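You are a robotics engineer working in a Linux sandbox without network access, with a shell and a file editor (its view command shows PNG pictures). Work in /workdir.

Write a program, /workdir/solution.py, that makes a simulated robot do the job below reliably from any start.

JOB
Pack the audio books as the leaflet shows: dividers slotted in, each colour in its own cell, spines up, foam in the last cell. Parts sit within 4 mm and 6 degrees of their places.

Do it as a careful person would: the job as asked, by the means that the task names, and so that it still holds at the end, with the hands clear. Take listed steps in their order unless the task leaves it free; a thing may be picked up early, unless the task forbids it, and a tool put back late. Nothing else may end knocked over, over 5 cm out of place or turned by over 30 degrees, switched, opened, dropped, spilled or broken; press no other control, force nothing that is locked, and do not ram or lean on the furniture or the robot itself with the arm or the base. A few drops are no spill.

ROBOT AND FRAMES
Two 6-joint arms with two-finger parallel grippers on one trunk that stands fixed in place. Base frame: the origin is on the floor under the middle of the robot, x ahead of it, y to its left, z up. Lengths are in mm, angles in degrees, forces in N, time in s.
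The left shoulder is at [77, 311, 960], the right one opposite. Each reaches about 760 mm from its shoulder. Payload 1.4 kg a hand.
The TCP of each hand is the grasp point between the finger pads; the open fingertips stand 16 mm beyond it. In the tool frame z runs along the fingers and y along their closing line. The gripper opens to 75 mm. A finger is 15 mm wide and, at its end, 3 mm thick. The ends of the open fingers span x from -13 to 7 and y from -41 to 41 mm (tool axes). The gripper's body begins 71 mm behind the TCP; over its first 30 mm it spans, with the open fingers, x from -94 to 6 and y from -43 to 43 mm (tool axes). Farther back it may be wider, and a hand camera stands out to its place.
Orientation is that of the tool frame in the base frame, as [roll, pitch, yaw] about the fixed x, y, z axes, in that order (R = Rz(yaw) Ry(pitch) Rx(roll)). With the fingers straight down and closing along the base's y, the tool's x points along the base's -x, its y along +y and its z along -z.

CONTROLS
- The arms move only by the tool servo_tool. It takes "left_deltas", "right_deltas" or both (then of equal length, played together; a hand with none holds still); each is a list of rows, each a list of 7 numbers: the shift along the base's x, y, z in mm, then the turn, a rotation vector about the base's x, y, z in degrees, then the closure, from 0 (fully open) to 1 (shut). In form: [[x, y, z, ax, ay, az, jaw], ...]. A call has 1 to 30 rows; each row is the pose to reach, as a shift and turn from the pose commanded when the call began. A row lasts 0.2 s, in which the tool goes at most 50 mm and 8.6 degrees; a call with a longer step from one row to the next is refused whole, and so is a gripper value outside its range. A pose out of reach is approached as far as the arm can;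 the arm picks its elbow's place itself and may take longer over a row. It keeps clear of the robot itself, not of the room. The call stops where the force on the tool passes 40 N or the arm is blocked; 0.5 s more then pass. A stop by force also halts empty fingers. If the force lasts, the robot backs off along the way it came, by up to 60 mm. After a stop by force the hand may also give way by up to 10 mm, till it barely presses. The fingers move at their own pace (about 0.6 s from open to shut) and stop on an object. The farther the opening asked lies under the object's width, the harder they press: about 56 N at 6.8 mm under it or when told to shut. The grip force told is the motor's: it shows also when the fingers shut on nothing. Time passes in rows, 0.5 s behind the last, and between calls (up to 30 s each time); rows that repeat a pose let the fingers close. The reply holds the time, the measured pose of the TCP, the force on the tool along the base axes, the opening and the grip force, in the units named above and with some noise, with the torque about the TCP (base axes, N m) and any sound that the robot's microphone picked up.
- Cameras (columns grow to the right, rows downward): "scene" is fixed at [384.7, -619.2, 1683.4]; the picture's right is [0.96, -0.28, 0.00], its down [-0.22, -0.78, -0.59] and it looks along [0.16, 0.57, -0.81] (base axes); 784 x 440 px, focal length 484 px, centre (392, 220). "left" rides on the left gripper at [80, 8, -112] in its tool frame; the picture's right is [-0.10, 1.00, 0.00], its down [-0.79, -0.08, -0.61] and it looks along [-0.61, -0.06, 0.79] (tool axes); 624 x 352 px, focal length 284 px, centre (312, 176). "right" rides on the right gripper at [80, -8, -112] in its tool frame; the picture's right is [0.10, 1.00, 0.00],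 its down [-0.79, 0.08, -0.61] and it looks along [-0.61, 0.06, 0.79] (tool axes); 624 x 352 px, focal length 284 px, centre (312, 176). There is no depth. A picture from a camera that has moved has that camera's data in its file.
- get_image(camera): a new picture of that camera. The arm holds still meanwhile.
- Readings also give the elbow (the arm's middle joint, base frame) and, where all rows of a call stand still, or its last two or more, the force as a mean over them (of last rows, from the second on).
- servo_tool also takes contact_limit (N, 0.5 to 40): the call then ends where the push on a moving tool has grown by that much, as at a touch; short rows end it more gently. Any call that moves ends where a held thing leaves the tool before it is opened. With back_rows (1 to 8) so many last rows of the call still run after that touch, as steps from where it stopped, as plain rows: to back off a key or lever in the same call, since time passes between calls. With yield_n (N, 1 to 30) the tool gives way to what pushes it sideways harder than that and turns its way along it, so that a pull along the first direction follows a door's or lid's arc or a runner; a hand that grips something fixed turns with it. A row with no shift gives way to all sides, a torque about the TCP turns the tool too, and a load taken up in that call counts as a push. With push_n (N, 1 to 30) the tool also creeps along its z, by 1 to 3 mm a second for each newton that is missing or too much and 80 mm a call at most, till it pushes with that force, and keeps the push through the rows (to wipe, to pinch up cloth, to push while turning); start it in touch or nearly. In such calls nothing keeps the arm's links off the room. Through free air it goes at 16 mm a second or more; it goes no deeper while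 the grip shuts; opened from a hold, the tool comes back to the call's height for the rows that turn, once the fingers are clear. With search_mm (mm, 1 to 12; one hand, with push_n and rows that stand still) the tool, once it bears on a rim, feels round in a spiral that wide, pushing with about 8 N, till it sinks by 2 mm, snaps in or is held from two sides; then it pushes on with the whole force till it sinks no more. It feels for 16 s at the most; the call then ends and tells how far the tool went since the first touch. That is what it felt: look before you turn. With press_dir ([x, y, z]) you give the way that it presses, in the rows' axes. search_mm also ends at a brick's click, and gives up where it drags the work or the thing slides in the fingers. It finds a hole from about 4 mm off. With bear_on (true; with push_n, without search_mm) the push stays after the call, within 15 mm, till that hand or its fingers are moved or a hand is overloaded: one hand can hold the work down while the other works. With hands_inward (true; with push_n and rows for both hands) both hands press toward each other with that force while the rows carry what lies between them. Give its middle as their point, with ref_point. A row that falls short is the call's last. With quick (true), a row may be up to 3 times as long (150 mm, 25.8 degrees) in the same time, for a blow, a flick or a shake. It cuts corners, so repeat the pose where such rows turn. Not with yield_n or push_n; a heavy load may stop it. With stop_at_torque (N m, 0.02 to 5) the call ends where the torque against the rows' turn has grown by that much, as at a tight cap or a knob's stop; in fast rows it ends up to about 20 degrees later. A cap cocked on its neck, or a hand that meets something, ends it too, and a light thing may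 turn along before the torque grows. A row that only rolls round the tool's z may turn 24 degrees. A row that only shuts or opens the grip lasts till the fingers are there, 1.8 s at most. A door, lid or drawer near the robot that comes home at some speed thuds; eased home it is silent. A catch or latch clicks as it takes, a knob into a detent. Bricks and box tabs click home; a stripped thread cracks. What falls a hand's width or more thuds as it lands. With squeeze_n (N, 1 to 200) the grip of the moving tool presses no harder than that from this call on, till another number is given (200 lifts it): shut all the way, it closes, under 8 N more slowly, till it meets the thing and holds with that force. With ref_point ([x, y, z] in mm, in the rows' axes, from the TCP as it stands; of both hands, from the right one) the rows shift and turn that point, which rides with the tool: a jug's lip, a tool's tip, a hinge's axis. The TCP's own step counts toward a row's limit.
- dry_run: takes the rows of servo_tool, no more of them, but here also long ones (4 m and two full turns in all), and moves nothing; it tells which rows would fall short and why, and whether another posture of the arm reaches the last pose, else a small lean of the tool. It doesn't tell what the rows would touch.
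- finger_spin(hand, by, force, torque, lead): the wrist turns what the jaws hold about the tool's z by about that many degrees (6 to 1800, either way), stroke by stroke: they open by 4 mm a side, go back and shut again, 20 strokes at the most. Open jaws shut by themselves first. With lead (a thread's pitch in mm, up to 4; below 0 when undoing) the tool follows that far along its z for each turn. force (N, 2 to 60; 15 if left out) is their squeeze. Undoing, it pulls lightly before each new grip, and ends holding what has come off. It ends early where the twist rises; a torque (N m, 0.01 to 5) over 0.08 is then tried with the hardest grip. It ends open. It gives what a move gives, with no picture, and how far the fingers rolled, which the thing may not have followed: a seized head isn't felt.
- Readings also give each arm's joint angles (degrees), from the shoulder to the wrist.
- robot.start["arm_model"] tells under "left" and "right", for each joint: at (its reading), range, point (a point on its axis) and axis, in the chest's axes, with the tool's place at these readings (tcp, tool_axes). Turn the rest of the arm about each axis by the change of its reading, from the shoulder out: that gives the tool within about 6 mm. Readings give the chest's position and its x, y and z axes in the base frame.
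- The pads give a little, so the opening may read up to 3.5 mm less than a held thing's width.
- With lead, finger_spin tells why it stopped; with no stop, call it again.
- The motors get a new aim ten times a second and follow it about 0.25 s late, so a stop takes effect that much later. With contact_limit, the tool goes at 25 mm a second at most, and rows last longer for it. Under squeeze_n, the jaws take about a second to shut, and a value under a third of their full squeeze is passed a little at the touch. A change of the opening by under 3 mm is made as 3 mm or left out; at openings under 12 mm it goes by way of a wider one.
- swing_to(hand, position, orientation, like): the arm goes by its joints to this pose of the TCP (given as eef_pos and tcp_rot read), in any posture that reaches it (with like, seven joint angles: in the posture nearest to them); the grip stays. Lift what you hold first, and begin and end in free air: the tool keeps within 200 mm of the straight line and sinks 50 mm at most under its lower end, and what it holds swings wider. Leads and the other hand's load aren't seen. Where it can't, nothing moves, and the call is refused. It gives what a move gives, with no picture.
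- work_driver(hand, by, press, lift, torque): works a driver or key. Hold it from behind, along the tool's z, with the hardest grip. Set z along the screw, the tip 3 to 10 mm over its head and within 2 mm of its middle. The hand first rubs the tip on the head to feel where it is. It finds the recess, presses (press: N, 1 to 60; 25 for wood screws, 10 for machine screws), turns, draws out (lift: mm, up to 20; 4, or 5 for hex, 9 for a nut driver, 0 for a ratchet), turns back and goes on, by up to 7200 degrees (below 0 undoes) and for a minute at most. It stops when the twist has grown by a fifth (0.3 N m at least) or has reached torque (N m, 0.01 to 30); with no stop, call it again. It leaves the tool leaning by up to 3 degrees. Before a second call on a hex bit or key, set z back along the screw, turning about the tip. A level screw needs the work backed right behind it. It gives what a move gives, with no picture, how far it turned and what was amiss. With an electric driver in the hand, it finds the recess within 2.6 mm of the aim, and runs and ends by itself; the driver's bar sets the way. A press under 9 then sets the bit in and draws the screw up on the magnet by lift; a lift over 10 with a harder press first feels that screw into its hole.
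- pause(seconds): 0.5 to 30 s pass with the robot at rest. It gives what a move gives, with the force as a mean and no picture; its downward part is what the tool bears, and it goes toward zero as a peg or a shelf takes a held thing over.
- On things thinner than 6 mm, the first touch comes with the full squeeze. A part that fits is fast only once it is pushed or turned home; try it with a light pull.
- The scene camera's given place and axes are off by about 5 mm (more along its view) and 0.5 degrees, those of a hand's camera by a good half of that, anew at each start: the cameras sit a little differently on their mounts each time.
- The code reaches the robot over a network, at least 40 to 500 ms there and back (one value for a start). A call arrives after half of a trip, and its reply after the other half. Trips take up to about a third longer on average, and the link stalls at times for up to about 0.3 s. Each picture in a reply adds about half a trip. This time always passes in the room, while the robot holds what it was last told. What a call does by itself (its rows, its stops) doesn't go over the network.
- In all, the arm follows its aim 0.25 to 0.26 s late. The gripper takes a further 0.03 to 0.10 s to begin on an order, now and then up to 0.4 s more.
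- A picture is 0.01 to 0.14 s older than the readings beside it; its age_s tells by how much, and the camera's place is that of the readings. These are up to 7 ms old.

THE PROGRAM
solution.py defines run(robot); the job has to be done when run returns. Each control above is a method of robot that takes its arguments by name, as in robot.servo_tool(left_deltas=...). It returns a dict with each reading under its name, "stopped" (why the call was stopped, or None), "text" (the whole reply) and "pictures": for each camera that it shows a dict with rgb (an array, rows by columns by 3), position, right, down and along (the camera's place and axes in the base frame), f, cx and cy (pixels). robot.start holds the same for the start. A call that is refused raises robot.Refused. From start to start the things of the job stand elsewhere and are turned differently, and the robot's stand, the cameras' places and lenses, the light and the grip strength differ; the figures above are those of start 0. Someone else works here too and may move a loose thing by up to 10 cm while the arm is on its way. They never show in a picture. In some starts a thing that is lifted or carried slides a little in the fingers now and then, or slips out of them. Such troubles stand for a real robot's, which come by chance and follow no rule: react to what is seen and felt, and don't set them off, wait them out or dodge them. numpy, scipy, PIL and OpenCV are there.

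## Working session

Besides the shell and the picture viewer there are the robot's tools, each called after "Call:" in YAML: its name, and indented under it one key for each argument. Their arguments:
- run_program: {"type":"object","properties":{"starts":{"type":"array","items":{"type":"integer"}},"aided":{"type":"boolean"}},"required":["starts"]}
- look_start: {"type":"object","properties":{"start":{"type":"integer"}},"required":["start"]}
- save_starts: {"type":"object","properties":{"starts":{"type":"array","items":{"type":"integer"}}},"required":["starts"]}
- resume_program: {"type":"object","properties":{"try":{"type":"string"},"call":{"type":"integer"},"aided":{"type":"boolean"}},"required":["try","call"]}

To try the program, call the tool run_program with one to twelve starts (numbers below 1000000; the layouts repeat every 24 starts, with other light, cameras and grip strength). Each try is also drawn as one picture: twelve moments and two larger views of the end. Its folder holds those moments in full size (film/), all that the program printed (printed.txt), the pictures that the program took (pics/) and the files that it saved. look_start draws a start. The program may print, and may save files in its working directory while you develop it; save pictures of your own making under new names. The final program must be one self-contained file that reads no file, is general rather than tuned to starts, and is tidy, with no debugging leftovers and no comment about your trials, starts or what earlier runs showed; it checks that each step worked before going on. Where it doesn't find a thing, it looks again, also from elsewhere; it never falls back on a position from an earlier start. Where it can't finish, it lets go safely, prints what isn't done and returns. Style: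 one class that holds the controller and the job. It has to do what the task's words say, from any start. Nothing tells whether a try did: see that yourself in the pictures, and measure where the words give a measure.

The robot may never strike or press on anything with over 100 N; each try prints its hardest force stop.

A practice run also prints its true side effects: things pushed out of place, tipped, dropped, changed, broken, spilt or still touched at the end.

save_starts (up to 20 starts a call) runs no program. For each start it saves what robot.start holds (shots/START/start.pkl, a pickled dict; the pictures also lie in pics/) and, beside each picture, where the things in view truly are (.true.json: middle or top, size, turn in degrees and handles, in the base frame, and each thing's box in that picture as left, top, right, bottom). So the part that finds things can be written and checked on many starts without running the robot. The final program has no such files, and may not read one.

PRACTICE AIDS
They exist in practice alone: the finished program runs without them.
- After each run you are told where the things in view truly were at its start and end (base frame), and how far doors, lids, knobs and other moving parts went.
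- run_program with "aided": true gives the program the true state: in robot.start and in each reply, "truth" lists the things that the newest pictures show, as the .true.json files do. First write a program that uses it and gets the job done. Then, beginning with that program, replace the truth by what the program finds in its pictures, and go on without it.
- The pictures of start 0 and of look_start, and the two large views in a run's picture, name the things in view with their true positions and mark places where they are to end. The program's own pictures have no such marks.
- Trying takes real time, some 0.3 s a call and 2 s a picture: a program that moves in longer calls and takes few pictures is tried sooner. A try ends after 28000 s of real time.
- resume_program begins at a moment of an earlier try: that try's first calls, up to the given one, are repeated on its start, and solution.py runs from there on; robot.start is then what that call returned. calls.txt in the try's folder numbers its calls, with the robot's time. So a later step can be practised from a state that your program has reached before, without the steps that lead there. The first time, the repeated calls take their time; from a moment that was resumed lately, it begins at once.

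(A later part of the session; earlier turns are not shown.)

```bash
cd /workdir; cat src/a_head.py
```

```text
"""Packs the audio book box as its leaflet shows.

The box is slid between the two racks, where both hands reach it. The comb and
the cross dividers are slotted in, the cassettes go into their cells by colour
and the foam block goes in last.

All things are modelled as sets of cuboids, whose edges are fitted to the
pictures. One Kalman filter holds the poses of the things together with the
errors of the arms and cameras. Lengths are in mm, angles in degrees.
"""
import itertools

import cv2
import numpy as np
from scipy.optimize import linear_sum_assignment
from scipy.spatial import ConvexHull
from scipy.spatial.transform import Rotation

TABLE = 740.0
BOX_HALF = (124.2, 90.3)
RIM, FLOOR, WALL, LINER, GROOVE, PITCH = 57.0, 9.0, 5.8, 4.2, 5.0, 41.0
RACK_HALF = (135.0, 125.0)
BOARD = 6.0
PLINTH = (165.0, 858.0)  # the front and the top of the robot's body, with a margin
SIZES = {"cassette": (109.0, 17.0, 70.0), "foam": (108.0, 34.0, 68.0),
         "comb": (167.0, 3.0, 48.0), "cross": (235.0, 3.0, 48.0)}

# The leaflet's rows, from left to right as seen from the label.
BACK_ROW = ("red", "yellow", "blue", "white")
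FRONT_ROW = ("green", "orange", "purple", "foam")
SHADES = {"red": (170, 35, 35), "yellow": (205, 170, 30), "blue": (35, 75, 170),
          "white": (200, 200, 195), "green": (30, 120, 60), "orange": (215, 105, 30),
          "purple": (95, 45, 145)}
# Shade, brightness against the picture's light parts, and the leeway of both, where not as for a coloured cassette.
LOOKS = {"box": ((170, 125, 75), -0.6, 0.2, 0.8), "foam": ((50, 52, 57), -1.3, 0.16, 0.5),
         "comb": ((110, 109, 108), -0.6, 0.15, 0.9), "cross": ((110, 109, 108), -0.6, 0.15, 0.9),
         "white": (SHADES["white"], 0.1, 0.16, 0.5)}

DIVIDERS = ("comb", "cross")

# Where along a part the fingers take it, and the hand's tilt. More tilt reaches farther.
SPOTS = {"comb": ((-62, 8), (-62, 15), (-62, 25), (-62, 32)),
         "cross": ((-68, 8), (-68, 15), (-72, 22), (-78, 30), (-80, 38))}
SPOTS["cassette"] = SPOTS["foam"] = ((0, 5), (-5, 12), (-12, 18), (-20, 24), (-28, 29), (-34, 33),
                                     (-38, 38), (-40, 42))

OPENING = 75.0
MATCH = 0.38  # the share of a thing's edges that a picture has to show
BITE = 18.0  # how far the fingertips reach down a part
ELBOW = 28.0  # the least angle of the elbow; a stretched arm takes its own friction for a push on the hand
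CRUISE = TABLE + 98  # the lowest point of a hand on the way
SLIDE = 18.0  # a load is carried this much higher, as it may slide down between the fingers
OVERRUN = 55.0  # how far a travelling hand goes on after its load has dropped
PRESS = 18.0  # how far a hand is aimed below a thing that it drags; the soft arm makes some newtons of that
CUBE = np.array(list(itertools.product((-1.0, 1.0), repeat=3)))
STANDING = np.array([1, 1, 0.02, 0.005, 0.005, 0.3])  # how a thing on the table can shift


class Record:
    """A bundle of named values."""

    def __init__(self, **values):
        self.__dict__.update(values)


class Trouble(Exception):
    """A step that could not be done."""


class Postponed(Trouble):
    """A step that is not worth trying again before something else has been done."""


# ---------------------------------------------------------------- geometry

def pose(shift=(0, 0, 0), turn=(0, 0, 0)):
    """A 4x4 transform from a shift and a rotation vector."""
    matrix = np.eye(4)
    matrix[:3, :3] = cv2.Rodrigues(np.radians(np.asarray(turn, float)))[0]
    matrix[:3, 3] = shift
    return matrix


def poses(shifts, turns):
    matrices = np.tile(np.eye(4), (len(shifts), 1, 1))
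    matrices[:, :3, :3], matrices[:, :3, 3] = turns.as_matrix(), shifts
    return matrices


def twist(matrix):
    """The shift and the rotation vector of a transform."""
    return np.r_[matrix[:3, 3], Rotation.from_matrix(matrix[:3, :3]).as_rotvec(degrees=True)]


def inverse(matrix):
    result = np.eye(4)
    result[:3, :3] = matrix[:3, :3].T
    result[:3, 3] = -result[:3, :3] @ matrix[:3, 3]
    return result


def apply(matrix, points):
    return np.asarray(points, float) @ matrix[:3, :3].T + matrix[:3, 3]


def offset(start, end):
    """Shift and turn from one pose to another, both along the base axes."""
    step = end @ inverse(start)
    return np.r_[end[:3, 3] - start[:3, 3], twist(step)[3:]]


def moved(matrix, shift=(0, 0, 0), turn=(0, 0, 0)):
    """A pose shifted and turned about its own origin, along the base axes."""
    result = pose(turn=turn) @ matrix
    result[:3, 3] = matrix[:3, 3] + shift
    return result


def heading(matrix):
    return np.degrees(np.arctan2(matrix[1, 0], matrix[0, 0]))


def wrapped(angle, period=360.0):
    return (angle + period / 2) % period - period / 2


def hand_pose(position, azimuth=0.0, tilt=0.0):
    """Fingers down, then tilted towards the azimuth, in which the hand's camera looks."""
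    return pose(position, (0, 0, azimuth)) @ pose(turn=(0, 180 - tilt, 0))


# ---------------------------------------------------------------- shapes
# A shape is an array of cuboids (lowest and highest corner). Its origin is the
# middle of its underside, x runs along it and z is up.

def block(x, y, z):
    return np.sort(np.array([x, y, z], float)).T


def box_shape():
    length, width = BOX_HALF
    inner_x, inner_y, gap = length - WALL, width - WALL, GROOVE / 2
    stops = np.r_[LINER - inner_y, [k * PITCH + side * gap for k in (-1, 0, 1) for side in (-1, 1)],
                  inner_y - LINER].reshape(-1, 2)
    blocks = [block((-length, length), (-width, width), (0, FLOOR))]
    for side in (-1, 1):
        blocks.append(block((-length, length), (side * inner_y, side * width), (0, RIM)))
        blocks.append(block((side * inner_x, side * length), (-width, width), (0, RIM)))
        blocks += [block((end * gap, end * (inner_x - LINER)),
                         (side * (inner_y - LINER), side * inner_y), (FLOOR, RIM)) for end in (-1, 1)]
        blocks += [block((side * (inner_x - LINER), side * inner_x), span, (FLOOR, RIM))
                   for span in stops]
    return np.array(blocks)


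def part_shape(kind):
    length, thickness, height = SIZES[kind]
    across = (-thickness / 2, thickness / 2)
    if kind not in ("comb", "cross"):
        return np.array([block((-length / 2, length / 2), across, (0, height))])
    slots = (-PITCH, 0, PITCH) if kind == "comb" else (0,)
    stops = np.r_[-length / 2, [slot + side * GROOVE / 2 for slot in slots for side in (-1, 1)],
                  length / 2].reshape(-1, 2)
    back = (0, height / 2) if kind == "comb" else (height / 2, height)
    return np.array([block((-length / 2, length / 2), across, back)]
                    + [block(span, across, (0, height)) for span in stops])


def rack_slots(side):
    """Where the cassettes and the dividers stand on a rack; side is +1 for the left one."""
    cassettes = [(x, side * y) for y in (-100, -60, -20, 20) for x in (-66, 66)]
    del cassettes[1]
    return cassettes, [(0, side * 67), (0, side * 107)]


def rack_shape(side):
    blocks = [block((-RACK_HALF[0], RACK_HALF[0]), (-RACK_HALF[1], RACK_HALF[1]), (0, BOARD))]
    for slots, half, gap in zip(rack_slots(side), (50, 100), (9.5, 2.5)):
        blocks += [block((x - half, x + half), (y + k * gap, y + k * (gap + 3)), (BOARD, BOARD + 14))
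                   for x, y in slots for k in (-1, 1)]
    return np.array(blocks)


def finger_drop(tilt):
    """How far the lowest corner of a fingertip is below the TCP at this tilt."""
    return 16 * np.cos(np.radians(tilt)) + 7 * np.sin(np.radians(tilt))


def top_grip(size, along, tilt, lean=0.0, bite=BITE, spare=19.0):
    """The hand's pose in a block's frame, and its opening, for a grip over the block's top.

    A hand that leans to one side turns the block as it closes.
    """
    _, thickness, height = size
    half, cos, sin = thickness / 2, np.cos(np.radians(lean)), abs(np.sin(np.radians(lean)))
    tips = half * (cos - sin) - bite
    far, near = half * (cos + sin), (tips * sin - half) / cos
    middle = (along, np.sign(lean) * (far + near) / 2, tips + finger_drop(tilt))
    return (pose((0, 0, height - half), (lean, 0, 0)) @ hand_pose(middle, 0, tilt),
            min(far - near + spare, OPENING))


def rolled(kind, roll):
    """A part as a block that stands on one of its long sides: its frame in the part's, and its size."""
    length, thickness, height = SIZES[kind]
    size = (length, height, thickness) if roll % 180 else SIZES[kind]
    return pose((0, 0, height / 2), (roll, 0, 0)) @ pose((0, 0, -size[2] / 2)), size


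def hand_hulls(opening):
    """Corner points of the two fingers, the gripper's body and the camera, in the tool frame."""
    finger = np.array([(7, 0, 16), (-13, 0, 16), (7, 3, 16), (-13, 3, 16), (7, 0, -71),
                       (-94, 0, -71), (-94, 25, -71), (7, 25, -60), (7, 25, -90)], float)
    return ([(finger + (0, opening / 2, 0)) * (1, side, 1) for side in (-1, 1)]
            + [CUBE * (51, 46, 21) + (-44, 0, -89), CUBE * (50, 18, 16) + (50, 0, -116)])


def hand_points(opening):
    """Points all over the hand, in the tool frame."""
    return np.vstack([np.linspace(hull[a], hull[b], 9) for hull in hand_hulls(opening)
                      for a, b in itertools.combinations(range(len(hull)), 2)])


def gap_to_hand(points, opening):
    """About how far points, given in a hand's frame, stay from that hand."""
    planes = [ConvexHull(hull).equations for hull in hand_hulls(opening)]
    return min((points @ each[:, :3].T + each[:, 3]).max(1).min() for each in planes)


def corners(shape):
    low, high = shape[:, 0].min(0), shape[:, 1].max(0)
    return np.array(list(itertools.product(*zip(low, high))))


def footprint(shape):
    return corners(shape)[-1, :2]


def clearance(first, first_half, second, second_half):
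    """The gap between rectangles given by (x, y, heading) and half sizes; below 0 they overlap."""
    first, second = np.asarray(first, float), np.asarray(second, float)
    between = (second[..., 0] - first[..., 0]) + 1j * (second[..., 1] - first[..., 1])
    turn = np.radians(second[..., 2] - first[..., 2])
    cos, sin, gaps = np.abs(np.cos(turn)), np.abs(np.sin(turn)), []
    for place, own, other in ((first, first_half, second_half), (second, second_half, first_half)):
        local = between * np.exp(-1j * np.radians(place[..., 2]))
        gaps += [np.abs(local.real) - own[0] - cos * other[0] - sin * other[1],
                 np.abs(local.imag) - own[1] - sin * other[0] - cos * other[1]]
    return np.max(gaps, axis=0)


def edge_points(shape, spacing):
    """Points on the cuboids' edges, with direction, edge number and the two face normals."""
    rows = []
    for low, high in shape:
        for axis, ends in itertools.product(range(3), itertools.product((0, 1), repeat=2)):
            count = max(1, int((high[axis] - low[axis]) / spacing))
            points, normals = np.empty((count, 3)), np.zeros(3)
            points[:, axis] = low[axis] + (np.arange(count) + 0.5) / count * (high[axis] - low[axis])
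            for other, end in zip(np.delete(np.arange(3), axis), ends):
                points[:, other] = (low, high)[end][other]
                normals[other] = 2 * end - 1
            rows.append(np.c_[points, np.tile(np.r_[np.eye(3)[axis], normals, len(rows)], (count, 1))])
    rows = np.vstack(rows)
    return Record(point=rows[:, :3], along=rows[:, 3:6], normals=rows[:, 6:9],
                  edge=rows[:, 9].astype(int))


def face_points(size, spacing):
    """Points on the faces of a block around the origin, each with its share of the area along the normal."""
    counts, rows = np.ceil(size / spacing).astype(int), []
    for axis, side in itertools.product(range(3), (-1, 1)):
        lines = [(np.arange(count) + 0.5) / count - 0.5 for count in counts]
        lines[axis] = [side / 2]
        area = side * np.eye(3)[axis] * np.prod(np.delete(size / counts, axis))
        rows += [np.r_[size * point, area] for point in itertools.product(*lines)]
    return Record(point=np.array(rows)[:, :3], area=np.array(rows)[:, 3:])


def cast(origin, directions, solids):
    """Depth, solid and face axis that each ray meets first; solids are (pose, shape) pairs."""
    depth = np.full(len(directions), np.inf)
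    solid, face = np.full((2, len(directions)), -1)
    for number, (matrix, shape) in enumerate(solids):
        start = apply(inverse(matrix), origin)
        local = directions @ matrix[:3, :3]
        slope = 1 / np.where(np.abs(local) < 1e-9, 1e-9, local)
        bounds = (corners(shape)[[0, -1], None] - start) * slope
        rays = np.flatnonzero(bounds.min(0).max(1) < bounds.max(0).min(1))
        low, high = ((shape[:, k] - start) * slope[rays, None] for k in (0, 1))
        entry = np.minimum(low, high)
        near, far = entry.max(2), np.maximum(low, high).min(2)
        near = np.where((near < far) & (near > 0), near, np.inf)
        first = (np.arange(len(rays)), near.argmin(1))
        closer = near[first] < depth[rays]
        rays = rays[closer]
        depth[rays], solid[rays], face[rays] = near[first][closer], number, entry[first].argmax(1)[closer]
    return depth, solid, face


# ---------------------------------------------------------------- pictures

def camera_pose(picture):
    matrix = np.eye(4)
    axes = np.transpose([picture["right"], picture["down"], picture["along"]])
    matrix[:3, :3], matrix[:3, 3] = Rotation.from_matrix(axes).as_matrix(), picture["position"]
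    return matrix


def prepared(view):
    """Adds to a view what the edge fits work on: log colours with the hue stressed, and edge maps."""
    log = np.log(view.rgb + 20)
    view.features = np.ascontiguousarray(2 * log - 1.4 * log.mean(2, keepdims=True))
    view.coarse, view.fine = edge_maps(view.features, view.hidden)
    return view


def hue(rgb):
    """Red over green and green over blue, as logarithms."""
    return -np.diff(np.log(np.asarray(rgb, np.float32) + 12), axis=-1)


def project(view, points):
    """Pixels of points that are given in the camera's frame."""
    return view.focal * points[..., :2] / np.maximum(points[..., 2:], 1.0) + view.centre


def look_up(maps, pixels, layer=0):
    """Values of a stack of maps at the nearest pixels; zero outside the picture."""
    _, height, width = maps.shape
    column, row = np.rint(pixels[..., 0]).astype(np.int32), np.rint(pixels[..., 1]).astype(np.int32)
    inside = (column >= 0) & (column < width) & (row >= 0) & (row < height)
    return maps.take((layer * height + row) * width + column, mode="clip") * inside


def blurred(image, sigma):
    return cv2.GaussianBlur(image, (0, 0), sigma)


def edge_maps(features, hidden):
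    """How much each pixel looks like an edge, for twelve directions, coarse and fine."""
    smooth = blurred(features, 0.8)
    gx, gy = cv2.Sobel(smooth, -1, 1, 0) / 8, cv2.Sobel(smooth, -1, 0, 1) / 8
    xx, xy, yy = (np.einsum("ijk,ijk->ij", a, b) for a, b in ((gx, gx), (gx, gy), (gy, gy)))
    power = [np.sqrt(np.abs(c * c * xx + 2 * c * s * xy + s * s * yy)) for c, s in
             ((np.float32(np.cos(a)), np.float32(np.sin(a))) for a in np.arange(12) * np.pi / 12)]
    coarse, fine = [], []
    for k in range(12):
        edge = np.tanh(np.maximum(power[k] - 1.5 * power[k - 6], 0) / 0.06)
        clutter = 0.7 * blurred(edge, 6)
        coarse.append(1.6 * (blurred(edge, 2) - clutter) * ~hidden)
        fine.append((blurred(edge, 0.7) - clutter) * ~hidden)
    return np.array(coarse), np.array(fine)


def direction_layer(normals):
    return np.rint(np.arctan2(normals[:, 1], normals[:, 0]) * 12 / np.pi).astype(np.int32) % 12


def nearest_edges(features, pixels, normals, reach):
    """Distance along each normal to the likeliest edge, and how clear that edge is."""
    steps = np.arange(-2 * reach - 1, 2 * reach + 1.1, 0.5)
    tangents = normals @ [[0, -1], [1, 0]]
    profile = 0
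    for slide in (-1.5, -0.5, 0.5, 1.5):
        grid = ((pixels + slide * tangents)[:, None] + steps[:, None] * normals[:, None])
        profile = profile + cv2.remap(features, grid.astype(np.float32), None, cv2.INTER_CUBIC,
                                      borderMode=cv2.BORDER_REPLICATE) / 4
    contrast = np.linalg.norm(profile[:, 4:] - profile[:, :-4], axis=2)
    before, peak, after = contrast[:, :-2], contrast[:, 1:-1], contrast[:, 2:]
    steps = steps[3:-3]
    merit = ((peak >= before) & (peak > after)) * np.tanh(peak / 0.4) * np.exp(-0.5 * (steps / reach) ** 2)
    best = (np.arange(len(merit)), merit.argmax(1))
    before, peak, after, found = before[best], peak[best], after[best], merit[best] > 0
    shift = steps[best[1]] + 0.25 * (before - after) / np.minimum(before - 2 * peak + after, -1e-6)
    return np.where(found, shift, 0), found * np.tanh(peak / 0.2) ** 2
```

```bash
cd /workdir; cat src/b_core.py
```

```text
class Packer:
    """The controller and the job."""

    def __init__(self, robot):
        self.robot = robot
        self.random = np.random.default_rng(0)
        self.mean, self.covariance = np.zeros(0), np.zeros((0, 0))
        self.things, self.parts, self.racks = [], [], []
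        self.box = self.foam = self.label_side = None
        self.certain = self.add_states(np.zeros(6))
        self.arms = [self.make_arm(name, side) for name, side in (("left", 1), ("right", -1))]
        self.scene = self.make_camera("scene", None, [6, 6, 8, 0.5, 0.5, 0.5])
        self.prior = self.mean.copy(), self.covariance.copy()

    # ------------------------------------------------------------ the filter

    def add_states(self, spread):
        known = len(self.mean)
        self.mean = np.r_[self.mean, np.zeros(len(spread))]
        self.covariance = np.pad(self.covariance, (0, len(spread)))
        self.covariance[known:, known:] = np.diag(np.square(spread))
        return np.arange(known, len(self.mean))

    def add_thing(self, kind, shape, parent, place, spread):
        thing = Record(kind=kind, name=kind, shape=shape, parent=parent, place=place, match=0.0, lost=False,
                       states=self.add_states(spread))
        self.things.append(thing)
        return thing

    def frame(self, thing, mean=None):
        """The true pose of a thing, camera or hand in the base frame."""
        mean = self.mean if mean is None else mean
        if thing is None:
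            return np.eye(4)
        error = mean[thing.states]
        if thing.kind == "arm":
            return self.true_pose(thing, thing.angles, thing.reading, error)
        return self.frame(thing.parent, mean) @ thing.place @ pose(error[:3], error[3:])

    def sensitivity(self, thing, known):
        """How a frame moves, along its own axes, with each state; known is a cache."""
        if thing is None:
            return np.zeros((6, len(self.mean)))
        if id(thing) not in known:
            back = inverse(self.frame(thing))
            rows = self.carried(back @ self.frame(thing.parent), self.sensitivity(thing.parent, known))
            if thing.kind == "arm":
                for state in thing.states:
                    mean = self.mean.copy()
                    mean[state] += 0.1
                    rows[:, state] = twist(back @ self.frame(thing, mean)) / 0.1
            else:
                rows[:, thing.states] = np.eye(6)
            known[id(thing)] = rows
        return known[id(thing)]

    @staticmethod
    def carried(matrix, rows):
        """Small motions of a frame, seen in another frame in which the first has this pose."""
        turn = matrix[:3, :3] @ rows[3:]
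        return np.vstack([matrix[:3, :3] @ rows[:3] + np.cross(matrix[:3, 3], np.radians(turn).T).T, turn])

    def relative(self, thing, base, mean=None):
        return inverse(self.frame(base, mean)) @ self.frame(thing, mean)

    def relative_sensitivity(self, thing, base, known):
        return (self.sensitivity(thing, known)
                - self.carried(self.relative(base, thing), self.sensitivity(base, known)))

    def attach(self, thing, parent):
        """From now on the thing rides with this parent."""
        change = np.eye(len(self.mean))
        change[thing.states] = self.relative_sensitivity(thing, parent, {})
        self.covariance = change @ self.covariance @ change.T
        thing.place, thing.parent = self.relative(thing, parent), parent
        self.mean[thing.states] = 0

    def reframe(self, thing, change):
        """Describes a symmetrical thing in another of its frames."""
        error, rates = self.mean[thing.states], self.carried(inverse(change), np.eye(6))
        thing.place = thing.place @ pose(error[:3], error[3:]) @ change
        self.mean[thing.states] = 0
        self.covariance[thing.states] = rates @ self.covariance[thing.states]
        self.covariance[:, thing.states] = self.covariance[:, thing.states] @ rates.T

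    def loosen(self, thing, spread, pivot=(0, 0, 0)):
        """Allows for an unseen shift of a thing and a turn about this point of it."""
        noise = self.carried(pose(pivot), np.diag(np.asarray(spread, float)))
        self.covariance[np.ix_(thing.states[-6:], thing.states[-6:])] += noise @ noise.T

    def reset(self, thing, parent, place, spread, axes=slice(None)):
        """Gives a thing a new place and forgets what was known about these axes of it."""
        thing.parent, thing.place, thing.lost = parent, place, False
        self.mean[thing.states] = 0
        self.covariance[thing.states[axes]] = 0
        self.covariance[:, thing.states[axes]] = 0
        self.loosen(thing, spread)

    def lose(self, thing):
        """Notes that a thing isn't where it was thought to be."""
        self.reset(thing, None, self.frame(thing), np.zeros(6))
        thing.lost = True

    def known(self):
        return [thing for thing in self.things if not thing.lost and not (thing.parent and thing.parent.lost)]

    def standing(self):
        return [thing for thing in self.known() if thing.parent not in self.arms]

    def family(self, parent):
        return [parent] + [part for part in self.parts if part.parent is parent]

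    def load(self, arm):
        return next((thing for thing in self.things if thing.parent is arm), None)

    def ground(self, thing):
        """A thing's x, y and heading."""
        matrix = self.frame(thing)
        return np.array([*matrix[:2, 3], heading(matrix)])

    # ------------------------------------------------------------ the arms

    # Spread of an arm's errors: joint zeros, joint gains, sag under gravity, shift and
    # lean of its base, and a remainder at the hand that changes with the posture.
    ARM_SPREAD = np.r_[[1, 1, 1, 3, 3, 3], [0.25] * 6, [0.4] * 3, [8, 8, 8, 0.3, 0.3],
                       [0.9] * 3, [0.18] * 3]

    def make_arm(self, name, side):
        start = self.robot.start
        model = start["arm_model"][name]
        chest = np.eye(4)
        chest[:3, :3], chest[:3, 3] = np.transpose(start["chest axes"]), start["chest position"]
        home = np.eye(4)
        home[:3, :3], home[:3, 3] = np.transpose(model["tool_axes"]), model["tcp"]
        limits = np.array(model["range"])
        joints = np.flatnonzero(limits[:, 1] > limits[:, 0])
        axes = np.array(model["axis"])[joints] @ chest[:3, :3].T
        arm = Record(kind="arm", name=name, side=side, parent=None, lost=False, joints=joints,
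                     limits=limits[joints], zero=np.array(model["at"])[joints], home=chest @ home,
                     pivots=apply(chest, np.array(model["point"])[joints]),
                     axes=axes / np.linalg.norm(axes, axis=1)[:, None],
                     states=self.add_states(self.ARM_SPREAD), trim=np.zeros(6), held=0.0)
        self.take_reading(arm, start)
        arm.command, arm.opening, arm.seen_at = arm.reading, arm.width, arm.angles
        arm.camera = self.make_camera(name, arm, [2.5, 2.5, 2.5, 0.3, 0.3, 0.3])
        return arm

    @staticmethod
    def take_reading(arm, reply):
        arm.reading = np.eye(4)
        arm.reading[:3, :3] = Rotation.from_euler("xyz", reply[arm.name + "_tcp_rot"], degrees=True).as_matrix()
        arm.reading[:3, 3] = reply[arm.name + "_eef_pos"]
        arm.posture = list(reply[arm.name + "_joint angles"])
        arm.angles = np.array(arm.posture)[arm.joints]
        arm.width = reply[arm.name + "_gripper_width"]

    @staticmethod
    def chain(arm, angles):
        """The hand's nominal pose and the joints' pivots and axes at these angles."""
        matrix, pivots, axes = np.eye(4), np.empty((6, 3)), np.empty((6, 3))
        for k, angle in enumerate(angles - arm.zero):
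            pivots[k], axes[k] = apply(matrix, arm.pivots[k]), matrix[:3, :3] @ arm.axes[k]
            step = pose(turn=arm.axes[k] * angle)
            step[:3, 3] = arm.pivots[k] - step[:3, :3] @ arm.pivots[k]
            matrix = matrix @ step
        return matrix @ arm.home, pivots, axes

    def jacobian(self, arm, angles):
        """The hand's shift and turn for a degree of each joint."""
        hand, pivots, axes = self.chain(arm, angles)
        return np.vstack([np.radians(np.cross(axes, hand[:3, 3] - pivots).T), axes.T])

    def true_pose(self, arm, angles, reading, error):
        nominal, pivots, axes = self.chain(arm, angles)
        levers = apply(nominal, (-30, 0, -100)) - pivots[1:4]
        bend = error[:6] + error[6:12] * (angles - arm.zero) / 60
        bend[1:4] += error[12:15] * np.cross(axes[1:4], levers)[:, 2] / (400, 300, 100)
        base = pose(arm.pivots[0] + error[15:18], (*error[18:20], 0)) @ pose(-arm.pivots[0])
        return (base @ self.chain(arm, angles + bend)[0] @ inverse(nominal) @ reading
                @ pose(error[20:23], error[23:]))

    def solve(self, arm, goal, angles=(0, 35, 85, 40, 90, 0)):
        """Joint angles for a nominal pose, and by how much they miss it."""
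        angles, weights = np.array(angles, float), np.array([1, 1, 1, 3, 3, 3])
        for _ in range(25):
            miss = offset(self.chain(arm, angles)[0], goal) * weights
            if np.linalg.norm(miss) < 0.1:
                break
            rates = self.jacobian(arm, angles) * weights[:, None]
            step = np.linalg.solve(rates.T @ rates + 0.01 * np.eye(6), rates.T @ miss)
            step *= min(1, 35 / np.abs(step).max())
            angles = np.clip(angles + step, *arm.limits.T)
        return angles, np.linalg.norm(miss)

    def posture_for(self, arm, goal, rounds):
        """The pose as it will be read, the joint angles and their miss when the hand truly has this pose."""
        reading = arm.reading @ inverse(self.frame(arm)) @ goal
        angles, miss = self.solve(arm, reading)
        for _ in range(rounds if miss < 30 else 0):
            reading = reading @ inverse(self.true_pose(arm, angles, reading, self.mean[arm.states])) @ goal
            angles, miss = self.solve(arm, reading, angles)
        return reading, angles, miss

    def as_read(self, arm, goal):
        """The reading to aim at for a true pose. The hand is tilted a little where the elbow would be stretched."""
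        reading, angles, _ = self.posture_for(arm, goal, 2)
        for _ in range(4):
            if angles[2] > ELBOW:
                break
            reading = moved(reading, turn=np.cross((0, 0, 1), self.inward(arm, reading)))
            angles = self.solve(arm, reading)[0]
        return reading

    def joint_slack(self, arm, goal):
        """The degrees that the tightest joint has to spare at this true pose; below 0 it is out of reach."""
        _, angles, miss = self.posture_for(arm, goal, 1)
        return min(np.abs(arm.limits - angles[:, None]).min(), (angles[2] - ELBOW) / 2.2) - miss

    def slack(self, arm, goal):
        """The joints' slack, or less where the hand comes near the robot's body."""
        points = apply(goal, np.vstack(hand_hulls(OPENING)))
        return min(self.joint_slack(arm, goal), np.max(points[:, ::2] - PLINTH, axis=1).min() / 2)

    def reaches(self, arm, goal, spare=6):
        return self.slack(arm, goal) > spare

    # ------------------------------------------------------------ seeing

    def make_camera(self, name, arm, spread):
        place = camera_pose(self.robot.start["pictures"][name])
        if arm is not None:
            place = inverse(arm.reading) @ place
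        return Record(kind="camera", name=name, parent=arm, place=place, states=self.add_states(spread))

    def snap(self, camera):
        """Takes a picture and prepares it for fitting."""
        picture = self.robot.get_image(camera=camera.name)["pictures"][camera.name]
        if camera.parent is not None:
            self.renew_remainder(camera.parent, picture)
        view = Record(camera=camera, rgb=np.array(picture["rgb"], np.float32), focal=picture["f"],
                      centre=np.array([picture["cx"], picture["cy"]]) - 0.5)
        view.hidden = np.any([self.arm_mask(view, arm, self.frame(arm), arm.angles)
                              for arm in self.arms], axis=0)
        return prepared(view)

    def renew_remainder(self, arm, picture):
        """The farther the arm has moved since its last picture, the less its remainder holds."""
        arm.reading = camera_pose(picture) @ inverse(arm.camera.place)
        kept = 0.98 * np.exp(-0.5 * np.sum((arm.angles - arm.seen_at) ** 2) / 30 ** 2)
        states, arm.seen_at = arm.states[-6:], arm.angles
        self.mean[states] *= kept
        self.covariance[states] *= kept
        self.covariance[:, states] *= kept
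        self.covariance[states, states] += (1 - kept ** 2) * self.ARM_SPREAD[-6:] ** 2

    def arm_mask(self, view, arm, hand, angles):
        """The pixels that an arm may hide."""
        mask = np.zeros(view.rgb.shape[:2], np.uint8)
        hulls = hand_hulls(arm.width)
        if arm is view.camera.parent:
            del hulls[3:]
        else:
            links = np.vstack([apply(inverse(hand), self.chain(arm, angles)[1][1:5]), (-44, 0, -130)])
            hulls += [36 * CUBE + point for a, b in zip(links, links[1:]) for point in np.linspace(a, b, 7)]
        to_camera = inverse(self.frame(view.camera)) @ hand
        for hull in hulls:
            points = apply(to_camera, hull)
            if points[:, 2].min() > 10:
                cv2.fillConvexPoly(mask, cv2.convexHull(project(view, points).astype(np.int32)), 1)
        return cv2.dilate(mask, np.ones((11, 11), np.uint8)) > 0

    def visible_edges(self, view, things, mean, alone=False):
        """Points on those edges of the things that the camera should see."""
        solids = {thing: (self.relative(thing, view.camera, mean), thing.shape)
                  for thing in things + ([] if alone else self.known())}
        columns = []
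        for index, thing in enumerate(things):
            matrix = solids[thing][0]
            spacing = np.clip(4 * np.linalg.norm(matrix[:3, 3]) / view.focal, 2, 8)
            edges = edge_points(thing.shape, spacing)
            facing = ((apply(inverse(matrix), (0, 0, 0)) - edges.point) * edges.normals > 0).any(1)
            rough = (edges.point[:, 2] < 0.5) & (thing.parent is None)
            columns.append(np.c_[edges.point, edges.along, apply(matrix, edges.point),
                                 edges.along @ matrix[:3, :3].T, edges.edge + 1000 * index, rough][facing])
        rows = np.vstack(columns)
        pixels = project(view, rows[:, 6:9])
        tangents = project(view, rows[:, 6:9] + 0.1 * rows[:, 9:12]) - pixels
        lengths = np.linalg.norm(tangents, axis=1)
        keep = ((rows[:, 8] > 25) & (lengths * rows[:, 8] > 0.025 * view.focal)
                & (pixels > 3).all(1) & (pixels < np.array(view.hidden.shape[::-1]) - 4).all(1))
        if not alone:
            keep &= ~look_up(view.hidden[None], pixels)
        rows, pixels, normals = rows[keep], pixels[keep], tangents[keep] / lengths[keep, None] @ [[0, 1], [-1, 0]]
        hits = [cast(np.zeros(3), np.c_[(pixels + k * normals - view.centre) / view.focal, np.ones(len(rows))],
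                     list(solids.values())) for k in (-0.02, 0.02)]
        on = [(np.abs(depth - rows[:, 8]) < 0.5) & (solid == rows[:, 12] // 1000) for depth, solid, _ in hits]
        keep = ((on[0] | on[1]) & (np.minimum(hits[0][0], hits[1][0]) > rows[:, 8] - 0.5)
                & ~(on[0] & on[1] & (hits[0][2] == hits[1][2])))
        rows, crease = rows[keep], (on[0] & on[1])[keep]
        _, edge, counts = np.unique(rows[:, 12], return_inverse=True, return_counts=True)
        return Record(point=rows[:, :3], along=rows[:, 3:6], owner=(rows[:, 12] // 1000).astype(int),
                      count=counts[edge], rough=rows[:, 13] > 0, crease=crease,
                      weight=np.where(crease, 0.4, 0.7) / np.sqrt(counts[edge] + 4))

    def edge_geometry(self, view, things, edges, mean):
        """Pixels and normals of edge points, and how they move with their thing."""
        matrices = np.array([self.relative(thing, view.camera, mean) for thing in things])[edges.owner]
        turns = matrices[:, :3, :3]
        points = np.einsum("nij,nj->ni", turns, edges.point) + matrices[:, :3, 3]
        depth = np.maximum(points[:, 2], 10)[:, None, None]
        rates = view.focal / depth * (turns[:, :2] - points[:, :2, None] / depth * turns[:, 2:])
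        tangents = np.einsum("nij,nj->ni", rates, edges.along)
        normals = tangents / np.linalg.norm(tangents, axis=1)[:, None] @ [[0, 1], [-1, 0]]
        rates = np.concatenate([rates, np.radians(np.cross(edges.point[:, None], rates))], axis=2)
        return project(view, points), normals, rates, view.focal / depth[:, 0, 0]

    def fit(self, view, things, least=MATCH):
        """Fits the things' edges to a picture and learns from it if enough of them match.

        Returns the share that matches; it is not a number if the things are out of sight.
        """
        for thing in things:
            thing.match = np.nan
        edges = self.visible_edges(view, things, self.mean)
        if len(edges.point) < 20:
            return np.nan
        values, vectors = np.linalg.eigh(self.covariance)
        root, known = vectors * np.sqrt(np.maximum(values, 0)), {}
        motions = np.vstack([self.relative_sensitivity(thing, view.camera, known) for thing in things]) @ root
        basis = np.linalg.svd(motions, full_matrices=False)[2].T
        problem = Record(view=view, things=things, root=root @ basis,
                         motions=(motions @ basis).reshape(len(things), 6, -1))
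        results = [self.refine(problem, guess) for guess in self.guesses(problem, edges)]
        result = max(results, key=lambda result: result.score)
        if result.match >= least:
            shrink = np.eye(len(result.guess)) - np.linalg.inv(result.information)
            self.mean = self.mean + problem.root @ result.guess
            self.covariance = self.covariance - problem.root @ shrink @ problem.root.T
        for thing, match in zip(things, result.matches):
            thing.match = match
        return result.match

    def fit_loosely(self, view, things, doubts):
        """Fits with more room for some things, given as the arguments of loosen. The room goes if it fails."""
        covariance = self.covariance.copy()
        for doubt in doubts:
            self.loosen(*doubt)
        match = self.fit(view, things, MATCH + 0.04)
        if not match >= MATCH + 0.04:
            self.covariance = covariance
        return match

    def measure(self, view, things):
        """Fits standing things. If they don't match, the arm or the box may be farther off than thought."""
        match = self.fit(view, things)
        if match < MATCH:
            doubts = [(self.box, STANDING * 6)]
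            if view.camera.parent:
                doubts.append((view.camera.parent, (4, 4, 4, 1.2, 1.2, 1.2)))
            self.fit_loosely(view, self.standing(), doubts)
            match = self.fit(view, things, least=np.inf)
        return match

    def guesses(self, problem, edges):
        """The few best starting points for a fit, out of many drawn from what is known so far."""
        view = problem.view
        pixels, normals, rates, _ = self.edge_geometry(view, problem.things, edges, self.mean)
        chosen = self.random.permutation(len(pixels))[:350]
        rates = rates[chosen] @ problem.motions[edges.owner[chosen]]
        pixels, normals = pixels[chosen].astype(np.float32), normals[chosen]
        weights = (edges.weight[chosen] * len(edges.weight) / len(chosen)).astype(np.float32)
        across = np.einsum("ni,nij->nj", normals, rates) / np.sqrt(len(chosen))
        _, spread, axes = np.linalg.svd(across, full_matrices=False)
        used = np.clip(np.sum(spread > 0.3), 1, 8)
        spread, axes, layers = spread[:used], axes[:used], direction_layer(normals)
        rates = (rates @ axes.T).reshape(-1, used).T.astype(np.float32)

        def score(maps, draws):
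            shifted = (pixels + (part.astype(np.float32) @ rates).reshape(len(part), -1, 2)
                       for part in np.array_split(draws, len(draws) // 500 + 1))
            return (np.concatenate([look_up(maps, part, layers) @ weights for part in shifted])
                    - 0.3 * np.sum(draws ** 2, axis=1))

        count = int(np.clip(30 * np.prod(1 + spread / 1.5), 300, 16000))
        draws = np.vstack([np.zeros(used), 1.3 * self.random.normal(size=(count, used))])
        draws = draws[np.argsort(-score(view.coarse, draws))[:40 if count > 2000 else 12]]
        for maps, step in zip([view.coarse] * 4 + [view.fine] * 5, (2, 1.5, 1.5, 1, 1, 1, 0.7, 0.5, 0.4)):
            noise = self.random.normal(size=(len(draws), 24, used)) * np.minimum(0.7 * step / spread, 0.5)
            noise[:, 0] = 0
            trials = draws[:, None] + noise
            scores = score(maps, trials.reshape(-1, used)).reshape(len(draws), -1)
            draws = trials[np.arange(len(draws)), scores.argmax(1)]
        best = []
        for draw in draws[np.argsort(-scores.max(1))]:
            if all(np.linalg.norm((draw - other) * spread) > 1.5 for other in best):
                best.append(draw)
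        return [draw @ axes for draw in best[:3]]

    def refine(self, problem, guess):
        """Robust least squares on the distances between the model's edges and the picture's."""
        view, things = problem.view, problem.things
        for round_, reach in enumerate((2.5, 2.0, 1.5, 1.2)):
            mean = self.mean + problem.root @ guess
            if round_ == 0:
                edges = self.visible_edges(view, things, mean)
                if len(edges.point) < 20:
                    return Record(score=-np.inf, match=0.0, matches=[0.0] * len(things))
            pixels, normals, rates, scale = self.edge_geometry(view, things, edges, mean)
            gaps, clarity = nearest_edges(view.features, pixels, normals, reach)
            rates = np.einsum("ni,nij->nj", np.einsum("ni,nij->nj", normals, rates), problem.motions[edges.owner])
            bias = (0.15 if view.camera.parent else 0.5) ** 2 + (np.where(edges.rough, 1.5, 0.15) * scale) ** 2
            trust = clarity / (0.3 ** 2 + 0.5 * edges.count * bias)
            step = np.zeros_like(guess)
            for _ in range(4):
                weights = trust / (1 + ((gaps - rates @ step) / (0.6 * reach)) ** 2) ** 2
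                information = rates.T @ (rates * weights[:, None]) + np.eye(len(guess))
                step = np.linalg.solve(information, rates.T @ (weights * gaps) - guess)
            guess, gaps = guess + step, gaps - rates @ step
        agreement = clarity * np.exp(-0.5 * (gaps / 0.6) ** 2)
        counted = edges.weight * ~edges.rough
        sums, totals = (np.bincount(edges.owner, terms, len(things)) for terms in (agreement * counted, counted))
        return Record(guess=guess, information=information,
                      score=sums.sum() - 0.3 * guess @ guess, match=sums.sum() / max(totals.sum(), 1e-6),
                      matches=np.where(totals > 1, sums / np.maximum(totals, 1), np.nan))

    def sweep(self, view, thing, xs, ys, yaws, tint=None):
        """Scores of a thing standing at each of a grid of places: by edges, and by its colour."""
        grid = np.array([(x, y, 0) for x in xs for y in ys], float)
        middle, scores = grid.mean(0), []
        to_camera = inverse(self.frame(view.camera))
        shifts = ((grid - middle) @ to_camera[:3, :3].T).astype(np.float32)[:, None]
        low, high = corners(thing.shape)[[0, -1]]
        inside = low + (high - low) * self.random.uniform(0.05, 0.95, (60, 3))
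        kept = thing.parent, thing.place
        for yaw in yaws:
            thing.parent, thing.place = None, pose(middle + (0, 0, TABLE), (0, 0, yaw))
            edges = self.visible_edges(view, [thing], self.mean, alone=True)
            normals = self.edge_geometry(view, [thing], edges, self.mean)[1]
            chosen = self.random.permutation(len(normals))[:160]
            matrix = self.relative(thing, view.camera)
            pixels = project(view, apply(matrix, edges.point[chosen]).astype(np.float32) + shifts)
            weights = np.where(edges.crease[chosen], 0.5, 1)
            score = look_up(view.coarse, pixels, direction_layer(normals[chosen])) @ weights / weights.sum()
            if tint is not None:
                score += look_up(tint[None], project(view, apply(matrix, inside) + shifts)).mean(1)
            scores.append(score)
        thing.parent, thing.place = kept
        places = [(*point[:2], yaw) for yaw in yaws for point in grid]
        return np.array(places), np.concatenate(scores)
```

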